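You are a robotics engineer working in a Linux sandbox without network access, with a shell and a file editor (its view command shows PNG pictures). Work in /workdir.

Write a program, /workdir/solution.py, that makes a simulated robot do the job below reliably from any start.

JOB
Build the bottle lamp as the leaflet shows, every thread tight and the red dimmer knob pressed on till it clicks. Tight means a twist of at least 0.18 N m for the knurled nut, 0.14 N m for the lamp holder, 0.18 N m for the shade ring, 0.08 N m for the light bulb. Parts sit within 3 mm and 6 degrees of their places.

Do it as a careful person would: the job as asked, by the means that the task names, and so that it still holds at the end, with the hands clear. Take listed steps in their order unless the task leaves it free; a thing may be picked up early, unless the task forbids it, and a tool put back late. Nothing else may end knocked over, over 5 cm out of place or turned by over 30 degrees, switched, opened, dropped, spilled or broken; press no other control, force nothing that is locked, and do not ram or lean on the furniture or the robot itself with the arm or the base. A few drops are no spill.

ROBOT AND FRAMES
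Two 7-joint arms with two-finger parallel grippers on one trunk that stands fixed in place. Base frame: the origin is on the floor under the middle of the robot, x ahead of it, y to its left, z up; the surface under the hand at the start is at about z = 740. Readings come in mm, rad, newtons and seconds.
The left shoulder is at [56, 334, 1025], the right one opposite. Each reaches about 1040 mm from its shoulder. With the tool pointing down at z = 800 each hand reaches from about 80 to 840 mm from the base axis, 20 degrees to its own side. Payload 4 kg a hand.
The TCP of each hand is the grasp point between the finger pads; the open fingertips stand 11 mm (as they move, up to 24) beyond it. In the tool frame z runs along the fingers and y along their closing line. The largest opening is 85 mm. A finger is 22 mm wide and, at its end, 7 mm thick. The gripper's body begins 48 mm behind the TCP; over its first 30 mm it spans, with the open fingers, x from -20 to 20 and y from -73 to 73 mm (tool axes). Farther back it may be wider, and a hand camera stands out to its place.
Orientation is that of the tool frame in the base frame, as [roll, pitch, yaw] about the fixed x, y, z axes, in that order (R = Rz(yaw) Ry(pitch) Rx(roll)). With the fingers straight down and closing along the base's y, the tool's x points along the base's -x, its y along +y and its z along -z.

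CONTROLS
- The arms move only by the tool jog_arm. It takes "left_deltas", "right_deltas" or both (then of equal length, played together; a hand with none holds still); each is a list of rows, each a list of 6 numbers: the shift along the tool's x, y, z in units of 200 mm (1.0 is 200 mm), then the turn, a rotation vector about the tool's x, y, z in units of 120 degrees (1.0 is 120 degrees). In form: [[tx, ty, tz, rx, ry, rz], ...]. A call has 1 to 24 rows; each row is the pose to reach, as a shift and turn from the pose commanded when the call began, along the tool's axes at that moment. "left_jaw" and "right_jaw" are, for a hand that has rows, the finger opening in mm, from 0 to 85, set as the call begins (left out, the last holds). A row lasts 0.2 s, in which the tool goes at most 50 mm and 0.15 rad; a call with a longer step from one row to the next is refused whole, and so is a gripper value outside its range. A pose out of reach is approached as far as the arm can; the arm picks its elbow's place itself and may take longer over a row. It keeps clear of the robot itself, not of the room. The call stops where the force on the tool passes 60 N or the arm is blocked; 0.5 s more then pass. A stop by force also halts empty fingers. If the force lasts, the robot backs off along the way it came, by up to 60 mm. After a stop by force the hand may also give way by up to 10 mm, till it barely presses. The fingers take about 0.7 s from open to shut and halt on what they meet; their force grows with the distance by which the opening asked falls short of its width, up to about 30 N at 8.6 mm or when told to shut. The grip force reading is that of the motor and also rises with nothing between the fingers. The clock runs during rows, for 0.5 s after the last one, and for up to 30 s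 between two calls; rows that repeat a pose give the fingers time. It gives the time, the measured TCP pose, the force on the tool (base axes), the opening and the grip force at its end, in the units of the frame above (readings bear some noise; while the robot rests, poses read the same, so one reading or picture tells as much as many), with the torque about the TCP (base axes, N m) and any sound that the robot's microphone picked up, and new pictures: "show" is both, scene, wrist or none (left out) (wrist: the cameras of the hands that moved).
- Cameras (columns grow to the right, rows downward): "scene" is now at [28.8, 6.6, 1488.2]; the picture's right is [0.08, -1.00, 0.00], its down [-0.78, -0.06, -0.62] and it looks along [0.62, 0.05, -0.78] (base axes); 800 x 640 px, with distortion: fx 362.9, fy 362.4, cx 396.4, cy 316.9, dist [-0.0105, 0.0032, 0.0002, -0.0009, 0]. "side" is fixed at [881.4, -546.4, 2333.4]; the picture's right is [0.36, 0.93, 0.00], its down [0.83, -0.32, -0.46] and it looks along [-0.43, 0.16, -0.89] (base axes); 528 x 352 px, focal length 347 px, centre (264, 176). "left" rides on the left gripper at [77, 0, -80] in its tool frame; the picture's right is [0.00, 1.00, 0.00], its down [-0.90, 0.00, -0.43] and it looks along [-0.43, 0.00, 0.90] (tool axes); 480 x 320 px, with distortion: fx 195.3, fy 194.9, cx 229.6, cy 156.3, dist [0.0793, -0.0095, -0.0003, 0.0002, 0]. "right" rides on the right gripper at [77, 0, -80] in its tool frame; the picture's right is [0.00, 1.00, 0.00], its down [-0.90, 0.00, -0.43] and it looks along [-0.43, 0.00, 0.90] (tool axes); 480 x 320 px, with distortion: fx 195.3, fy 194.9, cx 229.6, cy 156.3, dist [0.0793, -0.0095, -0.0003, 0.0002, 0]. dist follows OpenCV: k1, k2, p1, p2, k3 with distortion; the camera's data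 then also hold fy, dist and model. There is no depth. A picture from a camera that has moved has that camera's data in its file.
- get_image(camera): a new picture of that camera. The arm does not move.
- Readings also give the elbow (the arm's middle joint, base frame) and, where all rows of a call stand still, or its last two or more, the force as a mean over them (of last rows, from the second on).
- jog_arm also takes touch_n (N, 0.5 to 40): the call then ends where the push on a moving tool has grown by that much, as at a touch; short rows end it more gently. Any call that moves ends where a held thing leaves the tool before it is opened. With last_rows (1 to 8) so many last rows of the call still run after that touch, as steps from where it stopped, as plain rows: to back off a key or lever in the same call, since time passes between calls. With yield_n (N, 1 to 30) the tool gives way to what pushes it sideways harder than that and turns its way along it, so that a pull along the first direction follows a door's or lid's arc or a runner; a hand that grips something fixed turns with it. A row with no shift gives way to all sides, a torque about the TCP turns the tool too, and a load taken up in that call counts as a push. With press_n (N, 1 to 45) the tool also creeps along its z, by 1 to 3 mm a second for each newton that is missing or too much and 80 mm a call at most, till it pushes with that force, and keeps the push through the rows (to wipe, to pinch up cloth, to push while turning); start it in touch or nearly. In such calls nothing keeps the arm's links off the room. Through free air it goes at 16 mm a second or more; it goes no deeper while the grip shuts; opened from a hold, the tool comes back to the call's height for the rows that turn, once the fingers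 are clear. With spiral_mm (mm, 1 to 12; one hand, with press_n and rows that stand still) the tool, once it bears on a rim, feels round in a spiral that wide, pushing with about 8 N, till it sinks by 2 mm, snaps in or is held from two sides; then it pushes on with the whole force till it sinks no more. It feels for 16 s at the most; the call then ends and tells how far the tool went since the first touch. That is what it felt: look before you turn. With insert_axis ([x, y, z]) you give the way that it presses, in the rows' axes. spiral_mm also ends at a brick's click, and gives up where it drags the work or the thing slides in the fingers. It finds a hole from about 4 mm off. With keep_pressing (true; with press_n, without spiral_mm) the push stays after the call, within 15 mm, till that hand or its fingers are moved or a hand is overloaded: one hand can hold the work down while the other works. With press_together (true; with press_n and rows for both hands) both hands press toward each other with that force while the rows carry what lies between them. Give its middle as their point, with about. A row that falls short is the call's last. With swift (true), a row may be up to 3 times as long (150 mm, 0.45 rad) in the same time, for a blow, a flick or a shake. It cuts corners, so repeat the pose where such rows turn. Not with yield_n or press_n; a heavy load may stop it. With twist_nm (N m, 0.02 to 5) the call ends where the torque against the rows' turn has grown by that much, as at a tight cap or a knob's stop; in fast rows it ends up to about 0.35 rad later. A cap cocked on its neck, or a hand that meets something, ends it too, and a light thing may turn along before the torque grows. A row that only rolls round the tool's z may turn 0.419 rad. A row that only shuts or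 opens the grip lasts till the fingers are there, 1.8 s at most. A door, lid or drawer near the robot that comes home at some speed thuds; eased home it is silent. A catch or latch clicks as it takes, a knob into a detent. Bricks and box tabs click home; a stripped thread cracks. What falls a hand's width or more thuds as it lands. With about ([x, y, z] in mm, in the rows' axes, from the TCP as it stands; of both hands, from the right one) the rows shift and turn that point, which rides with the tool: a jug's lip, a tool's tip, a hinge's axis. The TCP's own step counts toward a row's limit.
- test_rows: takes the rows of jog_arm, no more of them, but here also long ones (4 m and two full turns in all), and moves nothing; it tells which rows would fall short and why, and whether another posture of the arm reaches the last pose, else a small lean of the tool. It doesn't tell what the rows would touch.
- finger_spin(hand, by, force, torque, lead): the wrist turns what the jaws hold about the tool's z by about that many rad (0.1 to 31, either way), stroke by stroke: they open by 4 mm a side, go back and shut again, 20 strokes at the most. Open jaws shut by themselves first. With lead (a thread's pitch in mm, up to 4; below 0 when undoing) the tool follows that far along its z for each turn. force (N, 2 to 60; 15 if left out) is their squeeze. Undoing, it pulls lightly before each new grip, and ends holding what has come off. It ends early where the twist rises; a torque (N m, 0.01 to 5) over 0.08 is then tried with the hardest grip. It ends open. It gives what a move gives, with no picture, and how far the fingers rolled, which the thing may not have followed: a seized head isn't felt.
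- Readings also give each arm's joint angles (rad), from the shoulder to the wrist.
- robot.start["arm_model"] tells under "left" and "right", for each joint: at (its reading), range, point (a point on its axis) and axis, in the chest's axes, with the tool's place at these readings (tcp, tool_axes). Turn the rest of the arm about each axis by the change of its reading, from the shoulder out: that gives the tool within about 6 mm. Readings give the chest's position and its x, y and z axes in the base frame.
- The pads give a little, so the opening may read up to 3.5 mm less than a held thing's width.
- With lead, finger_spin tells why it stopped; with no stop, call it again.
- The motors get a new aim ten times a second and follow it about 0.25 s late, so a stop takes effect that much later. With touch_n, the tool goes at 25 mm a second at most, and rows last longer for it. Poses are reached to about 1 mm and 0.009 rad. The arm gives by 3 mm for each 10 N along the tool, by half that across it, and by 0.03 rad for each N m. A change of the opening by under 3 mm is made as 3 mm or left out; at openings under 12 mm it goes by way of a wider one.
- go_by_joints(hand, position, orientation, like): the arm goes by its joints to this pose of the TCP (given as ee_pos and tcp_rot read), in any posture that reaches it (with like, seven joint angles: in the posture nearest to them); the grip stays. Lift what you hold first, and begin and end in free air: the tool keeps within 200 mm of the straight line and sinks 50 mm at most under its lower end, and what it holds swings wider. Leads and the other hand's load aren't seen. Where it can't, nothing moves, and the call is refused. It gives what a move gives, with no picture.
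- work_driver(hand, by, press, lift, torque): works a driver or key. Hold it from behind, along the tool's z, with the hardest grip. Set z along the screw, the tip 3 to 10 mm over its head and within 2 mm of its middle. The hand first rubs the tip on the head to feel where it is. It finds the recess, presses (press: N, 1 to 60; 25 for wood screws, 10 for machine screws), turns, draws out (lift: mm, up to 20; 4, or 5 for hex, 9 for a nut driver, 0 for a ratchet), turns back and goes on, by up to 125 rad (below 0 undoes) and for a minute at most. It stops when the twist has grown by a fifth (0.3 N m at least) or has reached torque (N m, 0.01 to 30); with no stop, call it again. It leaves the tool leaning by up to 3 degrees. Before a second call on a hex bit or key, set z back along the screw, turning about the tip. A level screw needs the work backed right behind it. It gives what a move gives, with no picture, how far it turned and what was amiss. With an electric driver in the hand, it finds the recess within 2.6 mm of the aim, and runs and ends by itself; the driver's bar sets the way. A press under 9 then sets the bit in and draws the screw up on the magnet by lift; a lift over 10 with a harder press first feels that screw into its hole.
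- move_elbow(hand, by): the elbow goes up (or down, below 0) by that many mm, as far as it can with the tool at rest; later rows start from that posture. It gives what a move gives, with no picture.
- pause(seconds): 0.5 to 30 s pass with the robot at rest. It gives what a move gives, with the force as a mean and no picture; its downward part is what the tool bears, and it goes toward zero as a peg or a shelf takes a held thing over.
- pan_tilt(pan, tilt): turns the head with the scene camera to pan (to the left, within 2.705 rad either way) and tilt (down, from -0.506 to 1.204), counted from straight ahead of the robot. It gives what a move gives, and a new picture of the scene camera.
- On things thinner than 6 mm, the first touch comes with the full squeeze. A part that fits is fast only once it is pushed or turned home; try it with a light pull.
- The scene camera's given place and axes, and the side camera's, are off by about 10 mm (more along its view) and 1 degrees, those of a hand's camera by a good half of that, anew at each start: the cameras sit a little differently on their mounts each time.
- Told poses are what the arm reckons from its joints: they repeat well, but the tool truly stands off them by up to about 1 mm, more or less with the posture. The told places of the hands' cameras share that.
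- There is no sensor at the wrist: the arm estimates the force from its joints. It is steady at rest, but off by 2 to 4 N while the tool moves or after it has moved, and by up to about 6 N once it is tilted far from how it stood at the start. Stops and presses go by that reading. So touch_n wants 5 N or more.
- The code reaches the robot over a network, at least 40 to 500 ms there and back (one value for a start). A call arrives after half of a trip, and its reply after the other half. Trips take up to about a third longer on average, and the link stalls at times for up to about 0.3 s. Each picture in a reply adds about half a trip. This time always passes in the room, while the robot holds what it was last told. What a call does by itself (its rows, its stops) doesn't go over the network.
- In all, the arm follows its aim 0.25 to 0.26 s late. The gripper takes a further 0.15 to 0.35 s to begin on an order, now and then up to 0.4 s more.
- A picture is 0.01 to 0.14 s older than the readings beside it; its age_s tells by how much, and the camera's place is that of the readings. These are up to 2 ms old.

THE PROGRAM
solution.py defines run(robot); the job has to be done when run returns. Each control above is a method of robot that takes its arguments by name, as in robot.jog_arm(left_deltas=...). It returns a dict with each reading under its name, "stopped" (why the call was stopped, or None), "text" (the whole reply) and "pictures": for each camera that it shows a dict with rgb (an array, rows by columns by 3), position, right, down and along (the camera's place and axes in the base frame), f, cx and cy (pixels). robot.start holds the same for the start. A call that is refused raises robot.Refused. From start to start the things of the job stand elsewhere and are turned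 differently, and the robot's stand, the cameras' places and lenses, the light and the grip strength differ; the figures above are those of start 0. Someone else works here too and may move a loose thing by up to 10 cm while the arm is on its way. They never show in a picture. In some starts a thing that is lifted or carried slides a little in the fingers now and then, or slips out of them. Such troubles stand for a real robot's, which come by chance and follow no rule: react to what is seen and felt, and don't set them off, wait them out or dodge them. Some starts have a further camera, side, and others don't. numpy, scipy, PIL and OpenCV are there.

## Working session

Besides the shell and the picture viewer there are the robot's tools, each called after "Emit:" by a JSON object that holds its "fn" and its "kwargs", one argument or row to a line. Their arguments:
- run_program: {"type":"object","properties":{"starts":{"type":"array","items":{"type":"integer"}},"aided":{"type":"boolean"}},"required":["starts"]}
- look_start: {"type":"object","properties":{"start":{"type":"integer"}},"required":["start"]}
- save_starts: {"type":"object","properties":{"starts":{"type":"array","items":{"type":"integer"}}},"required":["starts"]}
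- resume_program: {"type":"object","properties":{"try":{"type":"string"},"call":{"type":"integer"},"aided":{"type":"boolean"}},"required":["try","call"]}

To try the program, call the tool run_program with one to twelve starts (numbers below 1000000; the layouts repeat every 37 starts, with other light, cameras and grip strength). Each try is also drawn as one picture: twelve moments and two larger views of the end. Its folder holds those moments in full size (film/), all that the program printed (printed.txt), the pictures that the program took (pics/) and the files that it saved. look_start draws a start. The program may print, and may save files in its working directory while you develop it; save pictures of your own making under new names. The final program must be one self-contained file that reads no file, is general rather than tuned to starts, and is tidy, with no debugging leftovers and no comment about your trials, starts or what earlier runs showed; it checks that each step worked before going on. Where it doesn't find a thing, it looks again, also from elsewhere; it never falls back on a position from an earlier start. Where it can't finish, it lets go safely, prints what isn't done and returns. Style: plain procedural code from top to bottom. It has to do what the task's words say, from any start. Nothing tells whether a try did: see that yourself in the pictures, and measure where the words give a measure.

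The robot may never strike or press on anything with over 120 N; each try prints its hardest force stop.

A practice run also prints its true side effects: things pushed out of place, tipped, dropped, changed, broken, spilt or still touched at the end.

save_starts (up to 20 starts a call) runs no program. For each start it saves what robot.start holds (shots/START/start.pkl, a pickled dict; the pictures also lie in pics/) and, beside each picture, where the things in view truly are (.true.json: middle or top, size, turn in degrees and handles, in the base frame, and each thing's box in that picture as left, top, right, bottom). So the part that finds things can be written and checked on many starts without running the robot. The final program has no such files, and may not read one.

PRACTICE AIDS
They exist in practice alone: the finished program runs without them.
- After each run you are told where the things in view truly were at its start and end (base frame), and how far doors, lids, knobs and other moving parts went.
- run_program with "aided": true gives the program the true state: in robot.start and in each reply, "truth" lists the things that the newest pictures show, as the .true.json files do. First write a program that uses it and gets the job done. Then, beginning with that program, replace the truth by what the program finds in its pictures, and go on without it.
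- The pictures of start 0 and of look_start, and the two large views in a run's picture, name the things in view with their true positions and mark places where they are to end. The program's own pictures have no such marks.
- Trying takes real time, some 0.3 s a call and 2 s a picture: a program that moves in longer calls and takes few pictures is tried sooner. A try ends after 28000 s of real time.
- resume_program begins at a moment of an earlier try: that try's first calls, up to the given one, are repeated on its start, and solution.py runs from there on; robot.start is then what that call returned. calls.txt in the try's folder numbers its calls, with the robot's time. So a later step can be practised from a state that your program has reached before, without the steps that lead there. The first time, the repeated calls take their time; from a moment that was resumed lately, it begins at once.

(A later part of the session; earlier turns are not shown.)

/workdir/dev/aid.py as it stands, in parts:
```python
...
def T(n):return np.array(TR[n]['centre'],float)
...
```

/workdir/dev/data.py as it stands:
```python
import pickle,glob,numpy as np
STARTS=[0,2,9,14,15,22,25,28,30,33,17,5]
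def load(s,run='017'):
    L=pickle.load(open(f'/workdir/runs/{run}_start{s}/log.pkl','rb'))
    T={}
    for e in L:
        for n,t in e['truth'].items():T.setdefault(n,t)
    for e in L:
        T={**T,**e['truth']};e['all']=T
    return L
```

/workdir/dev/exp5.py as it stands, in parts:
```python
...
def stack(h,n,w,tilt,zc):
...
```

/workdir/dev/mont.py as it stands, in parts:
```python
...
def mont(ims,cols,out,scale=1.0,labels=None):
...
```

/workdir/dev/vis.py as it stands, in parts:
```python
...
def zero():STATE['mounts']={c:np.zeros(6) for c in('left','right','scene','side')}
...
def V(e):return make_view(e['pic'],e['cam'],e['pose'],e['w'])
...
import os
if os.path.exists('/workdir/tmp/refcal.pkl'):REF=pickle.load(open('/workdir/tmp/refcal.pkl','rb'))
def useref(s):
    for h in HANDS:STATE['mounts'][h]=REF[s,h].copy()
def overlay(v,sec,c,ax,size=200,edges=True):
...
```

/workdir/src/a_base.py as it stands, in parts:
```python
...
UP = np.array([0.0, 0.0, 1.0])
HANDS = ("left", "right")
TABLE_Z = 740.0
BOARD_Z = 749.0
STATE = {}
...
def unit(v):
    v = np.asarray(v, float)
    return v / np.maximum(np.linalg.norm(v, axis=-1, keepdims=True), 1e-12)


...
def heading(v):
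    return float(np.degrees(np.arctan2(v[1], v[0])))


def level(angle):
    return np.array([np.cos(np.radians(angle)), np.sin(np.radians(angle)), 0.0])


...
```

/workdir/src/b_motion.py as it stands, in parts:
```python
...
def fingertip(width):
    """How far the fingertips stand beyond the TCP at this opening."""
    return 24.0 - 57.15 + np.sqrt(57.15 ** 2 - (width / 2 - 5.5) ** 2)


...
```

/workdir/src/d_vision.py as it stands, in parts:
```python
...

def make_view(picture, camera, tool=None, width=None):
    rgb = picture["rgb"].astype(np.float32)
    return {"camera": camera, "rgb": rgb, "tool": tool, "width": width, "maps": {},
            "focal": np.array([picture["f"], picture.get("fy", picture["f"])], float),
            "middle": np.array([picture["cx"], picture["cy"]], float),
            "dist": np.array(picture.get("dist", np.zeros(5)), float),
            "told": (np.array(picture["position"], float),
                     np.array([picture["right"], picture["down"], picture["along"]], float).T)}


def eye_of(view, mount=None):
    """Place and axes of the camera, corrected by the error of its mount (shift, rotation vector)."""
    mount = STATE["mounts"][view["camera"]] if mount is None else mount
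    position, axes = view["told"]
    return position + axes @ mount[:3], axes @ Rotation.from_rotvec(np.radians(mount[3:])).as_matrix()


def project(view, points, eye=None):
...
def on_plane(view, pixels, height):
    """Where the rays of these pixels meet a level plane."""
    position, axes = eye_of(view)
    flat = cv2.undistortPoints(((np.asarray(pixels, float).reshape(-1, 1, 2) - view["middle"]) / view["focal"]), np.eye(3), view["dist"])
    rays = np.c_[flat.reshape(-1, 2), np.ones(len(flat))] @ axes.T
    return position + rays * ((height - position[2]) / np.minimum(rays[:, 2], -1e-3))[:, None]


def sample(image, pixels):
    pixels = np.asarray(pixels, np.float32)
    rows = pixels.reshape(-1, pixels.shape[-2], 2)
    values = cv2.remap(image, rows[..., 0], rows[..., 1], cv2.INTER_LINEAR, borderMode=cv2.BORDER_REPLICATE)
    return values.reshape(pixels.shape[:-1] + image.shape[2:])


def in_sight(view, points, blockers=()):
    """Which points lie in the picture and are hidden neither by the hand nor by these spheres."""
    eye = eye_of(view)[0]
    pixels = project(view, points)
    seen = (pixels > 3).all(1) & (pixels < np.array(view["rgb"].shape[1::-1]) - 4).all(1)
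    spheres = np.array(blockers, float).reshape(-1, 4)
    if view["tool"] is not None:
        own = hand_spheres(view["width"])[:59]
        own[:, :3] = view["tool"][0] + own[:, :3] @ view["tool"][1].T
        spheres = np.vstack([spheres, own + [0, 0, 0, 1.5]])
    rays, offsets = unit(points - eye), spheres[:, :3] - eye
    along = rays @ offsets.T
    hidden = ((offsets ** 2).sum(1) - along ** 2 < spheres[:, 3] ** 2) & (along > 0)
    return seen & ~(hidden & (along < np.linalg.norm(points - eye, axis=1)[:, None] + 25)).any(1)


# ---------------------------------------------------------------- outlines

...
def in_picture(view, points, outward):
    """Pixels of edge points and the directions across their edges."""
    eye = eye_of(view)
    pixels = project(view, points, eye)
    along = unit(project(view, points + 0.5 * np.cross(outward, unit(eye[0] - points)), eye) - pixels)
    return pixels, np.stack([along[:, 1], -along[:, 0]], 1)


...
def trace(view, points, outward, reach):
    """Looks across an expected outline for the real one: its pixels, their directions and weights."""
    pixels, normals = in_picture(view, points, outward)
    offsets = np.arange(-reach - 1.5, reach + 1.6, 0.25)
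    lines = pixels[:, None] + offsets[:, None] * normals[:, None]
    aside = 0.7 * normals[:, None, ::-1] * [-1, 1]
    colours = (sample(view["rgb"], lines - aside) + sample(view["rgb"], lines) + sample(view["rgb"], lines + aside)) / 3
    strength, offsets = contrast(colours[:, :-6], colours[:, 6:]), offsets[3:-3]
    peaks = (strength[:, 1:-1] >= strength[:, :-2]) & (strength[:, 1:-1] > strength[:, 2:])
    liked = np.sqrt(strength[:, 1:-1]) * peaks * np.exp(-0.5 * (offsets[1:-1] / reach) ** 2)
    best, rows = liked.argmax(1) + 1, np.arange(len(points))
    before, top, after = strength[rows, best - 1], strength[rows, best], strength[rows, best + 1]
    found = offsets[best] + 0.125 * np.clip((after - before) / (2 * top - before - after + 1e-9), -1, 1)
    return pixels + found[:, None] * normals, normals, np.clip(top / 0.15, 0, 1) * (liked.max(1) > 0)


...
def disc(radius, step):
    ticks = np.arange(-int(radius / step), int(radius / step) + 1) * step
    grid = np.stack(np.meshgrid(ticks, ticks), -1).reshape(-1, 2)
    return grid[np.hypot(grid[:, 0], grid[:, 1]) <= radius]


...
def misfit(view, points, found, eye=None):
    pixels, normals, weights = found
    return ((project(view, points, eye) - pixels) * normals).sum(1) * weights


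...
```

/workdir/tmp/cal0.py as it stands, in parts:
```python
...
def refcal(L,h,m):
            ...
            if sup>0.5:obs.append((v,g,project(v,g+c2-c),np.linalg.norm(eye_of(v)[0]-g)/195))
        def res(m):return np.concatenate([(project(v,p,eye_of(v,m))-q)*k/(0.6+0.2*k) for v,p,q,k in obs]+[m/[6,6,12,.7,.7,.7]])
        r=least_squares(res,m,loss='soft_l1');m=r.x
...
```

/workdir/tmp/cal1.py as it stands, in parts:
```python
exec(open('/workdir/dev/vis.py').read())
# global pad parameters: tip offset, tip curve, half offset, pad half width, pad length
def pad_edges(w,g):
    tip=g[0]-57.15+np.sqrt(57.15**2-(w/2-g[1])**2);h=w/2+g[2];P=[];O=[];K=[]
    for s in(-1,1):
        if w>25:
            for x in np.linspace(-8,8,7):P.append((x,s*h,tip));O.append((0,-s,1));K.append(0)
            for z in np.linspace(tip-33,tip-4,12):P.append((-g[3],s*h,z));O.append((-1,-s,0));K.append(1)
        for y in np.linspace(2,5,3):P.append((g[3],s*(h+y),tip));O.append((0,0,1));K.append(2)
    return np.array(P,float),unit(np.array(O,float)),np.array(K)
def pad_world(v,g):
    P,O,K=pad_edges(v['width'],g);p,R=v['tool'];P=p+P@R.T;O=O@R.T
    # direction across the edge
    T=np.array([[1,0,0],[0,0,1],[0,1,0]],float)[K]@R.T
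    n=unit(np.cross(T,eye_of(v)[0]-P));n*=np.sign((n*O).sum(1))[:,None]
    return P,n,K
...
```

```bash
cd /workdir && cat > tmp/cal3.py <<'E'
src=open('/workdir/tmp/cal1.py').read().split("if __name__")[0];exec(src)
D=pickle.load(open('/workdir/tmp/cal1.pkl','rb'))
for k in D:
    d=np.array([v['told'][0]-v['tool'][0]-v['tool'][1]@[77,0,-80] for v in D[k][0]])
    Rs=np.array([v['tool'][1] for v in D[k][0]])
    A=np.concatenate([np.tile(np.eye(3),(len(d),1,1)),Rs],2).reshape(-1,6);x=np.linalg.lstsq(A,d.ravel(),rcond=None)[0]
    N=Rotation.from_matrix([v['tool'][1].T@v['told'][1] for v in D[k][0]]);Nm=N.mean()
    print(k,x,(d.ravel()-A@x).reshape(-1,3).std(0),Nm.as_matrix()[:,2].round(4).tolist(),np.degrees((N*Nm.inv()).as_rotvec()).std(0))
E
python3 tmp/cal3.py; cat runs/017_start0/pics/*left*.json | head -c 1200
```

```text
(0, 'left') [-0.61 -0.1  -0.63  0.05 -0.04 -0.  ] [0.12 0.25 0.26] [-0.4309, -0.0001, 0.9024] [0.06 0.08 0.05]
(0, 'right') [ 0.14  0.01  0.43 -0.18  0.11  0.15] [0.31 0.26 0.23] [-0.4308, -0.0011, 0.9024] [0.07 0.06 0.05]
(2, 'left') [ 0.56  0.36 -0.58 -0.15  0.08  0.14] [0.26 0.25 0.44] [-0.4297, -0.0007, 0.903] [0.05 0.08 0.07]
(2, 'right') [-0.18 -0.1   0.87 -0.3  -0.11  0.51] [0.2  0.2  0.22] [-0.4294, -0.001, 0.9031] [0.07 0.09 0.05]
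(9, 'left') [-0.66  0.62 -0.75  0.13  0.02  0.09] [0.19 0.22 0.15] [-0.4307, -0.0001, 0.9025] [0.08 0.04 0.04]
(9, 'right') [ 0.02 -0.46 -1.05 -0.04 -0.2  -0.28] [0.31 0.19 0.21] [-0.4308, -0.0001, 0.9025] [0.05 0.07 0.07]
(14, 'left') [-0.67 -0.75 -0.96  0.08 -0.13 -0.23] [0.24 0.3  0.33] [-0.4304, 0.0006, 0.9027] [0.08 0.05 0.08]
(14, 'right') [ 0.37  0.3   0.61 -0.21  0.22  0.19] [0.24 0.18 0.23] [-0.4306, 0.0004, 0.9026] [0.05 0.05 0.07]
(15, 'left') [ 0.76  0.43 -0.81  0.06 -0.   -0.02] [0.17 0.18 0.17] [-0.4297, 0.0006, 0.903] [0.09 0.07 0.06]
(15, 'right') [-0.17 -0.05  0.65 -0.18 -0.11  0.32] [0.13 0.17 0.1 ] [-0.4299, 0.0011, 0.9029] [0.07 0.09 0.05]
(22, 'left') [-0.42 -0.81 -0.59 -0.25 -0.08  0.19] [0.36 0.3  0.27] [-0.4298, 0.0004, 0.9029] [0.07 0.07 0.05]
(22, 'right') [ 0.17  0.17 -0.41  0.43  0.05 -0.68] [0.29 0.3  0.26] [-0.4304, 0.0004, 0.9026] [0.07 0.07 0.13]
(25, 'left') [ 0.36  0.51 -0.02 -0.43 -0.11  0.25] [0.29 0.37 0.28] [-0.4298, 0.0006, 0.9029] [0.11 0.09 0.06]
(25, 'right') [-0.69 -0.25 -0.41  0.61  0.09 -0.23] [0.26 0.44 0.14] [-0.4298, 0.0002, 0.9029] [0.09 0.07 0.08]
(28, 'left') [-0.27 -0.77 -0.64 -0.07 -0.04  0.04] [0.14 0.28 0.28] [-0.4309, -0.0001, 0.9024] [0.07 0.04 0.06]
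(28, 'right') [ 0.08  0.14  0.47 -0.06  0.31  0.13] [0.24 0.27 0.36] [-0.4307, -0.0015, 0.9025] [0.07 0.05 0.05]
(30, 'left') [ 0.71 -0.36 -0.2  -0.28  0.06  0.4 ] [0.3  0.21 0.26] [-0.4307, 0.0003, 0.9025] [0.09 0.11 0.05]
(30, 'right') [-0.06  0.19  0.19 -0.02  0.07 -0.02] [0.25 0.14 0.1 ] [-0.4309, -0.0004, 0.9024] [0.07 0.06 0.05]
(33, 'left') [-0.81  0.18 -0.83 -0.62  0.04  1.21] [0.24 0.27 0.25] [-0.4308, -0.0001, 0.9025] [0.08 0.09 0.07]
(33, 'right') [ 0.04 -0.25  0.15 -0.01  0.09 -0.  ] [0.14 0.27 0.15] [-0.4306, -0.0003, 0.9026] [0.07 0.04 0.04]
(17, 'left') [-0.57 -0.64 -0.73 -0.15 -0.   -0.02] [0.18 0.23 0.36] [-0.4306, 0.0004, 0.9025] [0.09 0.03 0.05]
(17, 'right') [ 0.2   0.27 -0.32  0.08  0.05 -0.39] [0.43 0.29 0.29] [-0.4314, 0.0003, 0.9022] [0.06 0.06 0.07]
(5, 'left') [ 0.75  0.39 -0.09 -0.41 -0.15  0.42] [0.16 0.33 0.31] [-0.431, -0.0001, 0.9024] [0.09 0.08 0.07]
(5, 'right') [-0.26 -0.08 -0.67  0.47 -0.1  -0.89] [0.25 0.44 0.12] [-0.4304, -0.0004, 0.9027] [0.11 0.07 0.11]
{"position": [366.6, 312.8, 1151.1], "right": [-0.003, 1.0, 0.0041], "down": [0.9017, 0.0009, 0.4324], "along": [0.4323, 0.005, -0.9017], "f": 195.3, "cx": 229.6, "cy": 156.3, "fy": 194.9, "dist": [0.0793, -0.0095, -0.0003, 0.0002, 0], "model": "radial", "age_s": 0.049}{"position": [519.8, 290.0, 1164.9], "right": [-0.0009, -1.0, -0.0008], "down": [-1.0, 0.0009, 0.0082], "along": [-0.0082, 0.0008, -1.0], "f": 195.3, "cx": 229.6, "cy": 156.3, "fy": 194.9, "dist": [0.0793, -0.0095, -0.0003, 0.0002, 0], "model": "radial", "age_s": 0.022}{"position": [440.1, 149.1, 1130.1], "right": [-0.8644, -0.5028, -0.0043], "down": [-0.4804, 0.8232, 0.3026], "along": [-0.1486, 0.2636, -0.9531], "f": 195.3, "cx": 229.6, "cy": 156.3, "fy": 194.9, "dist": [0.0793, -0.0095, -0.0003, 0.0002, 0], "model":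 "radial", "age_s": 0.045}{"position": [560.0, 259.6, 1150.6], "right": [-0.9653, -0.2611, 0.0004], "down": [-0.2378, 0.8786, -0.4141], "along": [0.1078, -0.3999, -0.9103], "f": 195.3, "cx": 229.6, "cy": 156.3, "fy": 194.9, "dist": [0.0793, -0.0095, -0.0003, 0.0002, 0], "model": "radial", "age_s": 0.016}{"position": [450.2, 240.7, 1148.7], "right": [0.6408, -0.7678, 0.0031], "down": [-0.7678, -0.6407, 0.
```

```bash
cd /workdir && cat > tmp/cal2.py <<'E'
src=open('/workdir/tmp/cal1.py').read().split("if __name__")[0];exec(src)
D=pickle.load(open('/workdir/tmp/cal1.pkl','rb'))
a=np.radians(25.5);NOM=np.array([[0,1,0],[-np.cos(a),0,-np.sin(a)],[-np.sin(a),0,np.cos(a)]]).T
var=sys.argv[1]
for k in D:
    for v in D[k][0]:
        if var=='cam':
            A=Rotation.from_matrix(v['told'][1]).as_matrix();R=A@NOM.T;v['tool']=(v['told'][0]-R@[77,0,-80],R)
        else:v['told']=(v['tool'][0]+v['tool'][1]@[77,0,-80],v['tool'][1]@NOM)
g=np.array([23.5,5.9,0.2,10.]);M={k:np.r_[REF[k],0,0,0] for k in D}
for it,reach in enumerate((3,2,1.5,1.5)):
    TRC={}
    for k,(views,obs) in D.items():
        STATE['mounts'][k[1]]=M[k][:6];TRC[k]=[]
        for v in views:
            v2=dict(v,rgb=v['rgb'].astype(np.float32));P,n,K=pad_world(v,g);TRC[k].append((v,trace(v2,P,n,reach),K))
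    def fres(k,m,g):return np.concatenate([misfit(v,v['tool'][0]+pad_edges(v['width'],g)[0]@v['tool'][1].T,f,eye_of(v,m[:6])) for v,f,K in TRC[k]])
    def pres(k,m):return np.concatenate([(project(v,p+m[6:],eye_of(v,m[:6]))-q)*kk/(0.6+0.2*kk) for v,p,q,kk,*_ in D[k][1]])
    def allres(k,m,g):return np.concatenate([fres(k,m,g)/0.4,pres(k,m),m/[6,6,12,.7,.7,.7,2,2,2]])
    for inner in range(3):
        keys=list(D);H=np.zeros((9*len(keys)+4,)*2);b=np.zeros(len(H))
        for i,k in enumerate(keys):
            x=np.r_[M[k],g];r=allres(k,M[k],g);J=np.stack([(allres(k,(x+d)[:9],(x+d)[9:])-r)/1e-3 for d in np.eye(13)*1e-3],1)
            w=1/(1+(r/1.5)**2);idx=np.r_[9*i:9*i+9,len(H)-4:len(H)];H[np.ix_(idx,idx)]+=J.T@(J*w[:,None]);b[idx]+=J.T@(r*w)
        d=-np.linalg.solve(H,b);g=g+d[-4:]
        for i,k in enumerate(keys):M[k]=M[k]+d[9*i:9*i+9]
print(g)
for k in D:
    f=fres(k,M[k],g);p=pres(k,M[k])
    if var=='cam':print(k,M[k],'pad med %.2f'%np.median(np.abs(f)),'parts med %.2f rms %.2f'%(np.median(np.abs(p)),np.sqrt(np.mean(p**2))))
print(var,np.median(np.abs(np.concatenate([pres(k,M[k]) for k in D]))),np.mean(list(M.values()),0),np.std(list(M.values()),0))
pickle.dump(M,open('/workdir/tmp/refcal_%s.pkl'%var,'wb'))
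E
python3 tmp/cal2.py cam; python3 tmp/cal2.py tool
```

```text
[23.09  5.59  0.15  9.69]
(0, 'left') [ 0.28  1.23 -4.19 -0.07  0.12  0.04 -0.76  1.48  1.68] pad med 0.13 parts med 0.68 rms 1.33
(0, 'right') [-2.65 -3.95  5.94 -0.06 -0.65 -0.42 -0.27  0.86  1.45] pad med 0.12 parts med 0.60 rms 1.09
(2, 'left') [ 0.45 -3.14 -6.65  0.45  0.69  0.72  1.16  1.01  0.57] pad med 0.16 parts med 0.47 rms 0.82
(2, 'right') [-0.71  5.95 13.76 -0.52  0.51 -0.12  0.5  -0.1   3.61] pad med 0.14 parts med 0.47 rms 1.29
(9, 'left') [ 3.54  6.45 -9.56 -0.11  0.02 -0.01 -1.69  0.4   0.07] pad med 0.17 parts med 0.49 rms 1.16
(9, 'right') [ -2.77  -1.88 -15.12  -0.09  -0.31   0.15   0.12   0.22   0.63] pad med 0.14 parts med 0.44 rms 0.75
(14, 'left') [ 0.38 -2.6   0.11 -0.72  0.79 -0.16 -1.3  -1.78 -0.42] pad med 0.13 parts med 0.65 rms 1.18
(14, 'right') [-4.25  1.65 -2.17 -0.57  0.06  0.33  0.99  0.12 -0.05] pad med 0.21 parts med 0.57 rms 1.11
(15, 'left') [-0.05 -8.43 -2.72 -0.2  -0.2  -0.1   1.64  0.48  0.41] pad med 0.13 parts med 0.62 rms 1.20
(15, 'right') [-3.77 -0.27 -3.44  0.39  0.61 -0.1   0.22 -0.22  1.23] pad med 0.09 parts med 0.38 rms 0.86
(22, 'left') [-1.03 -5.84 -7.58 -0.16  0.09 -0.36 -0.46 -0.73  0.09] pad med 0.14 parts med 0.39 rms 0.78
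(22, 'right') [-0.55 -2.33 -5.94  0.01  0.09  0.72  1.22 -0.25  0.65] pad med 0.10 parts med 0.40 rms 0.81
(25, 'left') [  2.55  -7.37 -12.44   0.17   0.05   0.29   0.35   0.6    0.51] pad med 0.13 parts med 0.46 rms 0.75
(25, 'right') [ 2.76  1.13 -4.99  0.15 -0.4  -0.03  0.22 -0.44  1.39] pad med 0.12 parts med 0.38 rms 0.84
(28, 'left') [ 4.95 -0.96  8.92 -0.31  0.91  0.86 -1.14 -0.88  0.82] pad med 0.16 parts med 0.64 rms 1.28
(28, 'right') [-0.29  6.35 -3.23  0.19 -0.32  0.52 -0.97  0.47 -0.03] pad med 0.14 parts med 0.64 rms 0.82
(30, 'left') [ 7.68  1.2  -9.55  0.27 -0.25  0.09 -0.2  -0.56  0.26] pad med 0.14 parts med 0.67 rms 1.18
(30, 'right') [ 2.7  -1.77  5.93  0.36 -0.17 -0.26 -0.71 -0.47  1.48] pad med 0.11 parts med 0.51 rms 0.85
(33, 'left') [  2.77   4.98 -14.17  -0.29  -0.24  -0.59  -1.23   0.57  -1.47] pad med 0.15 parts med 0.57 rms 0.97
(33, 'right') [ 0.38 -0.08  9.48  0.3   0.26 -0.01  1.86  2.13 -7.84] pad med 0.25 parts med 0.35 rms 0.90
(17, 'left') [-1.15  2.3   5.38 -0.06 -0.29 -0.33 -0.67 -0.92 -0.03] pad med 0.11 parts med 0.65 rms 1.04
(17, 'right') [  0.12  -0.5  -14.76   0.15   0.52  -0.07  -0.96  -0.04   0.73] pad med 0.16 parts med 0.48 rms 1.30
(5, 'left') [ 0.09  0.36  2.77  0.36 -0.32 -0.05  1.07 -0.16  0.08] pad med 0.18 parts med 0.55 rms 1.06
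(5, 'right') [ 6.3   4.94 -6.61 -1.31  0.02 -0.35 -0.24  0.02  1.98] pad med 0.14 parts med 0.70 rms 1.06
cam 0.5503027152492124 [ 0.74 -0.11 -2.95 -0.07  0.07  0.03 -0.05  0.08  0.32] [2.91 4.   7.9  0.4  0.41 0.37 0.97 0.81 1.95]
[23.02  5.59  0.14  9.69]
tool 0.5623185754170406 [ 0.72 -0.07 -2.99 -0.07  0.08  0.04 -0.05  0.09  0.51] [2.89 3.98 7.9  0.4  0.41 0.38 0.52 0.66 2.07]
```

```bash
cd /workdir && python3 - <<'E'
s=open('tmp/cal1.py').read()
s=s.replace("P.append((g[3],s*(h+y),tip))","P.append((g[4],s*(h+y),tip))").replace("P.append((x,s*h,tip))","P.append((x,s*(h+g[5]),tip))")
open('tmp/cal1.py','w').write(s)
s=open('tmp/cal2.py').read()
s=s.replace("[23.5,5.9,0.2,10.]","[23.,5.6,0.2,10.,10.,0]").replace("len(keys)+4","len(keys)+6").replace("np.eye(13)","np.eye(15)").replace("len(H)-4","len(H)-6").replace("d[-4:]","d[-6:]").replace("if var=='cam':print","if 0:print").replace(",2,2,2]",",.7,.7,.7]")
s+="\nprint(np.sqrt(np.diag(np.linalg.inv(H)))[-6:]);print({k:len(D[k][1]) for k in D})"
open('tmp/cal2.py','w').write(s)
E
python3 tmp/cal2.py tool
```

```text
[24.51  5.44  0.2  10.82  8.45  0.06]
tool 0.5226026824283563 [ 0.74  0.47 -1.7  -0.01  0.07  0.04 -0.12  0.   -0.47] [2.87 3.98 7.97 0.39 0.41 0.38 0.46 0.36 2.02]
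[0.14 0.05 0.02 0.09 0.09 0.03]
{(0, 'left'): 67, (0, 'right'): 16, (2, 'left'): 53, (2, 'right'): 10, (9, 'left'): 46, (9, 'right'): 7, (14, 'left'): 71, (14, 'right'): 13, (15, 'left'): 59, (15, 'right'): 15, (22, 'left'): 50, (22, 'right'): 12, (25, 'left'): 52, (25, 'right'): 18, (28, 'left'): 44, (28, 'right'): 18, (30, 'left'): 52, (30, 'right'): 19, (33, 'left'): 43, (33, 'right'): 8, (17, 'left'): 53, (17, 'right'): 17, (5, 'left'): 47, (5, 'right'): 19}
```

```bash
cd /workdir && python3 - <<'E'
s=open('src/d_vision.py').read()
a=s.index('def make_view');b=s.index('def eye_of')
s=s[:a]+'''CAMERA_PLACE = np.array([77.0, 0.0, -80.0])
CAMERA_AXES = Rotation.from_euler("YZ", [-25.5, 90], degrees=True).as_matrix()


def make_view(picture, hand, tool, width):
    return {"hand": hand, "rgb": picture["rgb"].astype(np.float32), "tool": tool, "width": width,
            "focal": np.array([picture["f"], picture.get("fy", picture["f"])], float),
            "middle": np.array([picture["cx"], picture["cy"]], float),
            "dist": np.array(picture.get("dist", np.zeros(5)), float),
            "told": (tool[0] + tool[1] @ CAMERA_PLACE, tool[1] @ CAMERA_AXES)}


'''+s[b:]
s=s.replace('view["camera"]','view["hand"]')
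open('src/d_vision.py','w').write(s)
s=open('dev/vis.py').read()
s=s.replace("refcal.pkl","refcal_tool.pkl").replace("REF[s,h].copy()","REF[s,h][:6].copy()")
open('dev/vis.py','w').write(s)
E
cat > tmp/f.py <<'E'
exec(open('/workdir/dev/vis.py').read())
print(CAMERA_AXES)
ims=[];lab=[]
for s,k in ((9,3),(9,12),(9,17),(2,12),(2,13),(25,18)):
    L=load(s);useref(s)
    e=L[k];v=V(e)
    px=np.stack(np.meshgrid(np.arange(480),np.arange(320)),-1).reshape(-1,2)
    P=on_plane(v,px,500);m=in_sight(v,P).reshape(320,480)
    im=e['pic']['rgb'][:,:,::-1].copy();im[~m]=im[~m]*0.7+np.array([0,0,70])
    ims.append(im);lab.append('%s %.1f'%(e['tag'],e['w']))
mont(ims,2,'tmp/a.png',1.5,lab)
E
python3 tmp/f.py
```

```text
[[ 0.   -0.9  -0.43]
 [ 1.    0.    0.  ]
 [ 0.   -0.43  0.9 ]]
```

View /workdir/tmp/a.png

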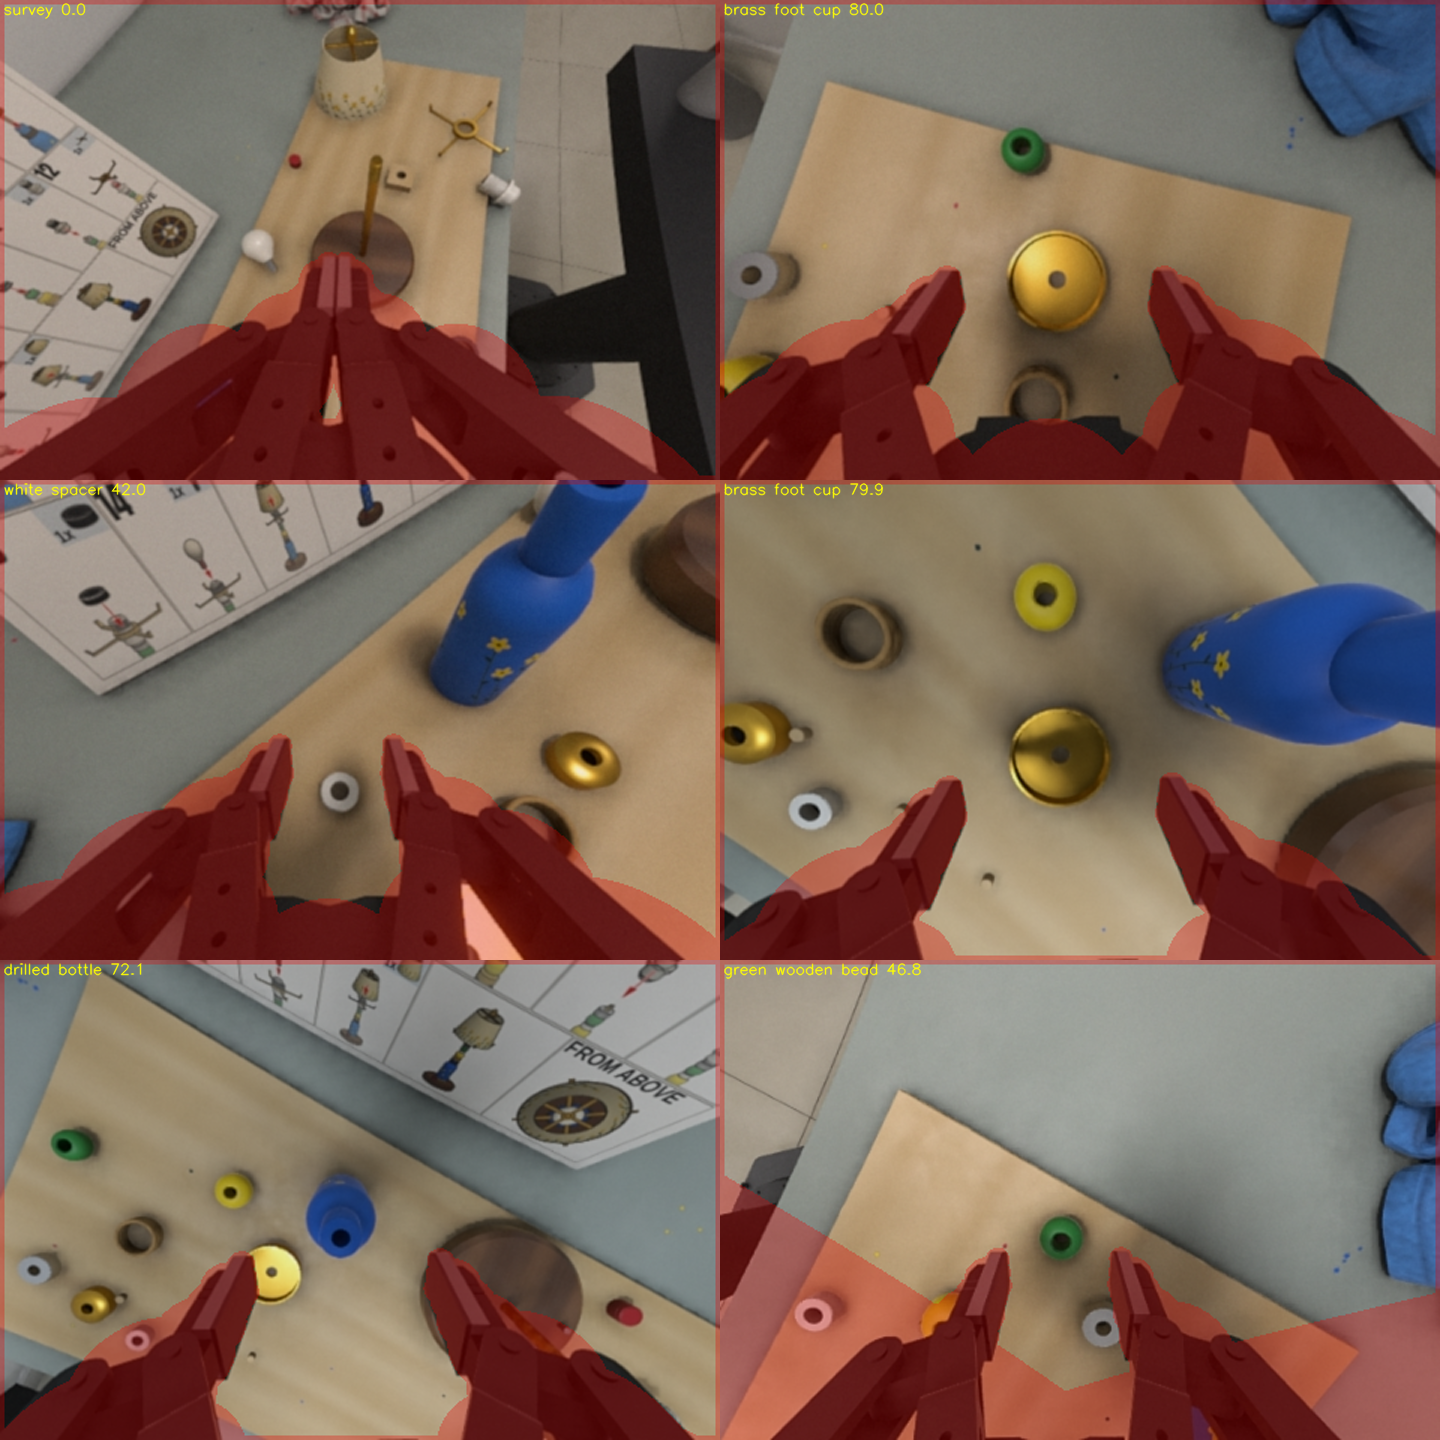

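```bash
cd /workdir && python3 - <<'E'
s=open('src/d_vision.py').read()
a=s.index('def in_sight');b=s.index('# ---------------------------------------------------------------- outlines')
s=s[:a]+'''def open_sight(view):
    """Mask of the picture: 1 where the hand itself is not in the way."""
    half, tip = view["width"] / 2, fingertip(view["width"])
    pieces = [[(11.5, half - 0.3, tip + 0.5), (11.5, half + 8, tip), (11.5, half - 0.3, tip - 40), (11.5, half + 8, tip - 40)],
              [(9, half + 7, tip - 7), (9, half + 14, tip - 9), (12, half + 17, tip - 40), (12, half, tip - 40)],
              [(15, half + 1, tip - 38), (15, half + 30, tip - 39), (16, half / 2 + 52, tip - 66), (20, 66, -75), (20, 12, -70), (18, 9, -56)],
              [(16, 0, -47), (16, 30, -47), (20, 0, -75), (20, 30, -75)], [(34, 0, -66), (30, 30, -66), (0, 0, -66)]]
    mask = np.ones(view["rgb"].shape[:2], np.float32)
    for piece in pieces:
        for side in (-1, 1):
            corners = np.vstack([np.array(piece) * [x, side, 1] for x in (-1, 1)])
            pixels = project(view, view["tool"][0] + corners @ view["tool"][1].T)
            cv2.fillConvexPoly(mask, cv2.convexHull((pixels * 8).astype(np.int32)), 0, shift=3)
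    mask[[0, 1, -2, -1]] = mask[:, [0, 1, -2, -1]] = 0
    return mask


def in_sight(view, points, blockers=()):
    """Which points lie in the picture and are hidden neither by the hand nor by these spheres."""
    if "open" not in view:
        view["open"] = open_sight(view)
    seen = sample(view["open"], project(view, points)) > 0.5
    if len(blockers):
        eye = eye_of(view)[0]
        offsets = blockers[:, :3] - eye
        along = unit(points - eye) @ offsets.T
        hidden = ((offsets ** 2).sum(1) - along ** 2 < blockers[:, 3] ** 2) & (along > 0)
        seen &= ~(hidden & (along < np.linalg.norm(points - eye, axis=1)[:, None])).any(1)
    return seen


'''+s[b:]
s=s.replace('''    rows = pixels.reshape(-1, pixels.shape[-2], 2)
''','''    if pixels.size == 0:
        return np.zeros(pixels.shape[:-1] + image.shape[2:], np.float32)
    rows = pixels.reshape(-1, pixels.shape[-2], 2)
''')
open('src/d_vision.py','w').write(s)
E
cat > tmp/f.py <<'E'
exec(open('/workdir/dev/vis.py').read())
ims=[];lab=[]
for s,k in ((9,3),(9,12),(9,17),(2,12),(25,13),(25,18)):
    L=load(s);useref(s)
    e=L[k];v=V(e)
    m=open_sight(v)>0.5
    im=e['pic']['rgb'][:,:,::-1].copy();im[~m]=im[~m]*0.8+np.array([0,0,50])
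    ims.append(im);lab.append('%s %.1f'%(e['tag'],e['w']))
mont(ims,2,'tmp/a.png',1.3,lab)
E
python3 tmp/f.py
```

```text
(no output)
```

View /workdir/tmp/a.png

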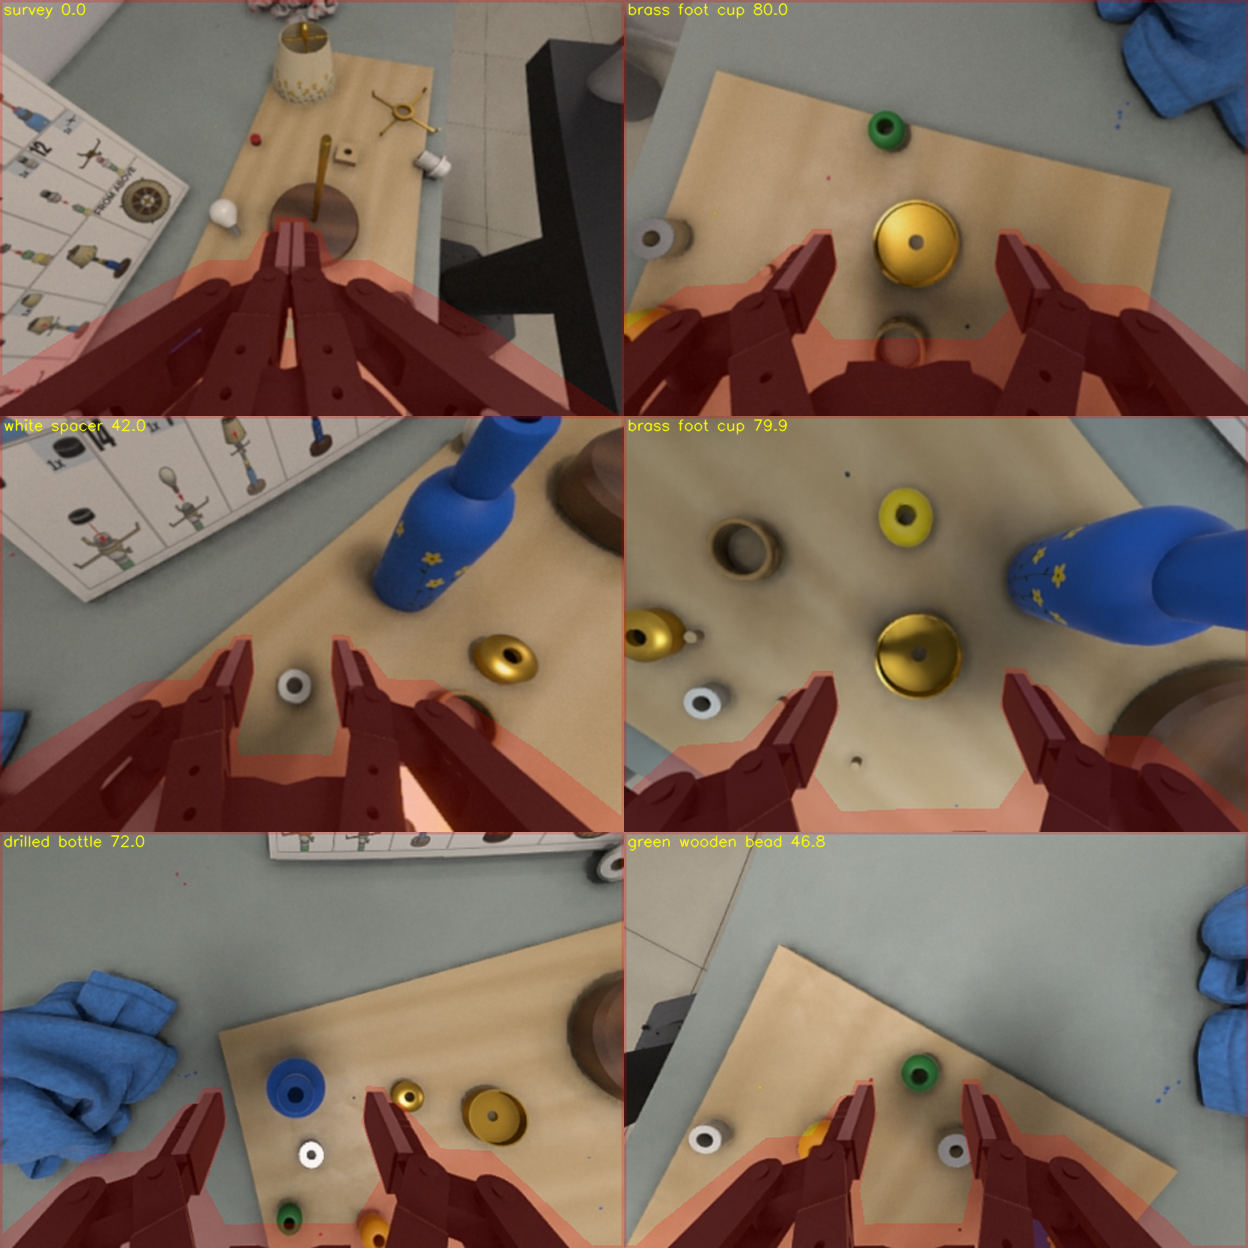

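```bash
cd /workdir && cat > src/e_calib.py <<'E'


# ---------------------------------------------------------------- calibration

def straight_edge(view, start, end, count, outward):
    """Points along a straight edge and the directions across it, as the camera sees it."""
    points = np.linspace(start, end, count)
    across = unit(np.cross(points[-1] - points[0], eye_of(view)[0] - points))
    return points, across * np.where(across @ outward < 0, -1, 1)[:, None]


def pad_edges(view):
    """The edges of the finger pads that stand against the background."""
    position, rot = view["tool"]
    half, tip = view["width"] / 2 + 0.2, fingertip(view["width"]) + 0.5
    lines = [((-8, half, tip), (8, half, tip), 7, (0, -1, 1)), ((-10.8, half, tip - 33), (-10.8, half, tip - 4), 12, (-1, -1, 0)),
             ((8.5, half + 2, tip), (8.5, half + 5, tip), 3, (0, 0, 1))]
    edges = [straight_edge(view, position + rot @ (np.array(start) * side), position + rot @ (np.array(end) * side),
                           count, rot @ (np.array(outward) * side))
             for start, end, count, outward in lines for side in ((1, 1, 1), (1, -1, 1))]
    return tuple(np.vstack(rows) for rows in zip(*edges))


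def rough_mount(views):
    """The camera's shift at which the dark finger pads fit the pictures best."""
    best, hand = (-np.inf, None), views[0]["hand"]
    STATE["mounts"][hand] = np.zeros(6)
    edges = [pad_edges(view) for view in views]
    normals = [in_picture(view, *edge)[1] for view, edge in zip(views, edges)]
    logs = [np.log(cv2.GaussianBlur(view["rgb"].mean(2), (0, 0), 0.8) + 15) for view in views]
    for depth in np.arange(-28, 29, 2.0):
        shifts = np.c_[disc(17, 0.7), np.full(len(disc(17, 0.7)), depth)]
        votes = 0
        for view, (points, _), normal, log in zip(views, edges, normals, logs):
            pixels = project(view, points - (shifts @ view["told"][1].T)[:, None])
            votes = votes + np.tanh(2 * (sample(log, pixels + 1.5 * normal) - sample(log, pixels - 1.5 * normal))).mean(1)
        best = max(best, (votes.max(), shifts[votes.argmax()]), key=lambda entry: entry[0])
    return np.r_[best[1], 0, 0, 0]


def set_board(x, y, yaw):
    STATE["board"] = {"centre": np.array([x, y]), "axes": np.array([level(yaw)[:2], level(yaw + 90)[:2]]).T,
                      "half": np.array([170.0, 430.0])}


def on_board(x, y, z=BOARD_Z):
    """A point given from the middle of the board."""
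    return np.r_[STATE["board"]["centre"] + STATE["board"]["axes"] @ [x, y], z]


def board_edges(view):
    edges, eye = [], eye_of(view)[0]
    corners = [on_board(x * 170, y * 430) for x, y in ((1, -1), (1, 1), (-1, 1), (-1, -1))]
    for start, end in zip(corners, corners[1:] + corners[:1]):
        outward = unit(np.cross(end - start, UP))
        lower = UP * (TABLE_Z - BOARD_Z) * ((eye - start) @ outward > 0)
        points, across = straight_edge(view, start + lower, end + lower, int(np.linalg.norm(end - start) / 10), outward)
        seen = in_sight(view, points) & (np.linalg.norm(points - eye, axis=1) < 750)
        edges.append((points[seen], across[seen]))
    return tuple(np.vstack(rows) for rows in zip(*edges))


def rough_board(views):
    """Middle of the wood-coloured rectangle on the table."""
    xs, ys = np.arange(130.0, 950, 4), np.arange(-720.0, 720, 4)
    grid = np.stack([*np.meshgrid(xs, ys, indexing="ij"), np.full((len(xs), len(ys)), BOARD_Z)], -1)
    total, count = 0, 0
    for view in views:
        colours = sample(view["rgb"], project(view, grid))
        seen = in_sight(view, grid)
        total, count = total + seen * np.log((colours[..., 0] + 10) / (colours[..., 2] + 10)), count + seen
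    warmth = total / np.maximum(count, 1)
    wood = (np.clip((warmth - np.percentile(warmth[count > 0], 85) + 0.2) / 0.1, -1, 1) * (count > 0)).astype(np.float32)
    best = (-np.inf,)
    for yaw in np.arange(-8.0, 8.1, 1.0):
        local = grid[:105, :231, :2] - grid[52, 115, :2]
        inside = (np.abs(local @ level(yaw)[:2]) < 170) & (np.abs(local @ level(yaw + 90)[:2]) < 430)
        votes = cv2.filter2D(wood, -1, inside.astype(np.float32), borderType=cv2.BORDER_CONSTANT)
        row, column = np.unravel_index(votes.argmax(), votes.shape)
        best = max(best, (votes.max(), xs[row], ys[column], yaw))
    return np.array(best[1:])


def calibrate(views):
    """Finds how the hand cameras sit on their mounts, and where the board lies."""
    for hand in HANDS:
        STATE["mounts"][hand] = rough_mount([view for view in views if view["hand"] == hand and view["width"] > 25])
    values = np.r_[STATE["mounts"]["left"], STATE["mounts"]["right"], rough_board(views)]

    def adopt(values):
        STATE["mounts"].update(left=values[:6], right=values[6:12])
        set_board(*values[12:])

    for reach in (5.0, 3.0, 1.5, 1.25):
        adopt(values)
        traced, board = [], STATE["board"]
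        for view in views:
            pads, rim = pad_edges(view), board_edges(view)
            traced.append((view, pads[0], trace(view, *pads, min(reach, 2.0)),
                           np.c_[(rim[0][:, :2] - board["centre"]) @ board["axes"], rim[0][:, 2]], trace(view, *rim, reach)))

        def errors(values):
            adopt(values)
            rows = [values[:12] / np.tile([12, 12, 24, 1.2, 1.2, 1.2], 2)]
            for view, pads, pads_found, rim, rim_found in traced:
                rim = np.c_[STATE["board"]["centre"] + rim[:, :2] @ STATE["board"]["axes"].T, rim[:, 2]]
                rows += [misfit(view, pads, pads_found) * (view["width"] > 25), 0.6 * misfit(view, rim, rim_found)]
            return np.concatenate(rows)

        values = least_squares(errors, values, loss="cauchy", f_scale=0.2 * reach, max_nfev=15).x
    adopt(values)
    for view in views:
        view.pop("open", None)
E
sed -i 's/^    offsets = np.arange(-reach - 1.5, reach + 1.6, 0.25)/    if len(points) == 0:\n        return pixels, normals, np.zeros(0)\n&/' src/d_vision.py
cat > tmp/f.py <<'E'
exec(open('/workdir/dev/vis.py').read())
OUT={}
for s in STARTS:
    L=load(s);zero();vs=[V(e) for e in L if e['tag']=='survey']
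    for h in HANDS:vs+=[V(e) for e in L if e['cam']==h and e['tag']!='survey'][-3:]
    t=time.time();calibrate(vs);b=L[-1]['all'].get('lamp project board',{})
    print(s,round(time.time()-t,1),STATE['board']['centre'],heading(STATE['board']['axes'][:,0]).__round__(2),b.get('centre'),b.get('yaw'),*[STATE['mounts'][h]-REF[s,h][:6] for h in HANDS])
    OUT[s]=(dict(STATE['mounts']),STATE['board'])
pickle.dump(OUT,open('tmp/runcal.pkl','wb'))
E
python3 tmp/f.py
```

```text
0 1.9 [618.86  84.99] -0.1 [619.0, 84.0, 752.0] -90.0 [ 0.22  0.12  0.82  0.08 -0.07  0.1 ] [ 0.08  0.27 -0.04  0.1  -0.02  0.03]
2 1.9 [472.25  72.16] -0.06 [472.0, 72.0, 752.0] -90.0 [ 0.16  0.19 -0.1   0.1  -0.05  0.08] [ 0.2  -0.03 -0.07  0.02 -0.05  0.16]
9 1.9 [572.05 121.84] 0.03 [572.0, 122.0, 752.0] -90.0 [-0.07  0.02 -0.75  0.04 -0.04 -0.12] [ 0.18 -0.05 -0.34 -0.12 -0.11 -0.04]
14 2.3 [571.95  22.8 ] 0.13 [572.0, 22.0, 752.0] -90.0 [-0.55 -0.6  -2.96 -0.04 -0.04 -0.22] [-0.32  0.04 -0.24  0.07  0.08 -0.24]
15 1.8 [622.27 121.99] -0.05 [622.0, 122.0, 752.0] -90.0 [-0.01 -0.04 -0.46 -0.    0.04  0.08] [-0.11  0.06 -0.09  0.06  0.09  0.06]
22 1.8 [521.92  72.16] 0.06 [522.0, 72.0, 752.0] -90.0 [ 0.04  0.06 -0.29  0.06 -0.    0.  ] [ 0.14 -0.03 -0.11  0.01 -0.09 -0.07]
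25 1.9 [571.98 122.1 ] 0.05 [572.0, 122.0, 752.0] -90.0 [ 0.19  0.1  -0.63  0.07 -0.05  0.03] [-0.08  0.02  0.01  0.07  0.03 -0.04]
28 1.9 [524.28 -74.63] -0.4 [525.0, -75.0, 752.0] -90.0 [ 0.3   0.11  0.21  0.09 -0.21 -0.05] [ 0.18  0.2   0.09  0.1  -0.09 -0.03]
30 1.7 [421.25  21.88] 0.08 [422.0, 22.0, 752.0] -90.0 [ 0.09 -0.25 -0.97 -0.06 -0.06 -0.09] [ 0.07 -0.08 -0.08 -0.   -0.03 -0.04]
33 1.9 [572.48  72.62] 0.11 [572.0, 72.0, 752.0] -90.0 [ 0.19 -0.02 -1.23  0.01 -0.05 -0.1 ] [ -3.03  -1.36 -10.77   0.18   0.31  -0.33]
17 1.9 [518.7  -17.53] 0.52 [519.0, -17.0, 752.0] -89.0 [ 0.18  0.23 -0.67  0.08 -0.01  0.16] [ 0.37  0.92 -0.66  0.38 -0.1   0.16]
5 2.0 [563.91 -38.05] -1.02 [564.0, -37.0, 752.0] -91.0 [-0.35 -0.04  0.16 -0.06  0.12 -0.11] [ 0.03  0.64 -0.55  0.21 -0.01 -0.02]
```

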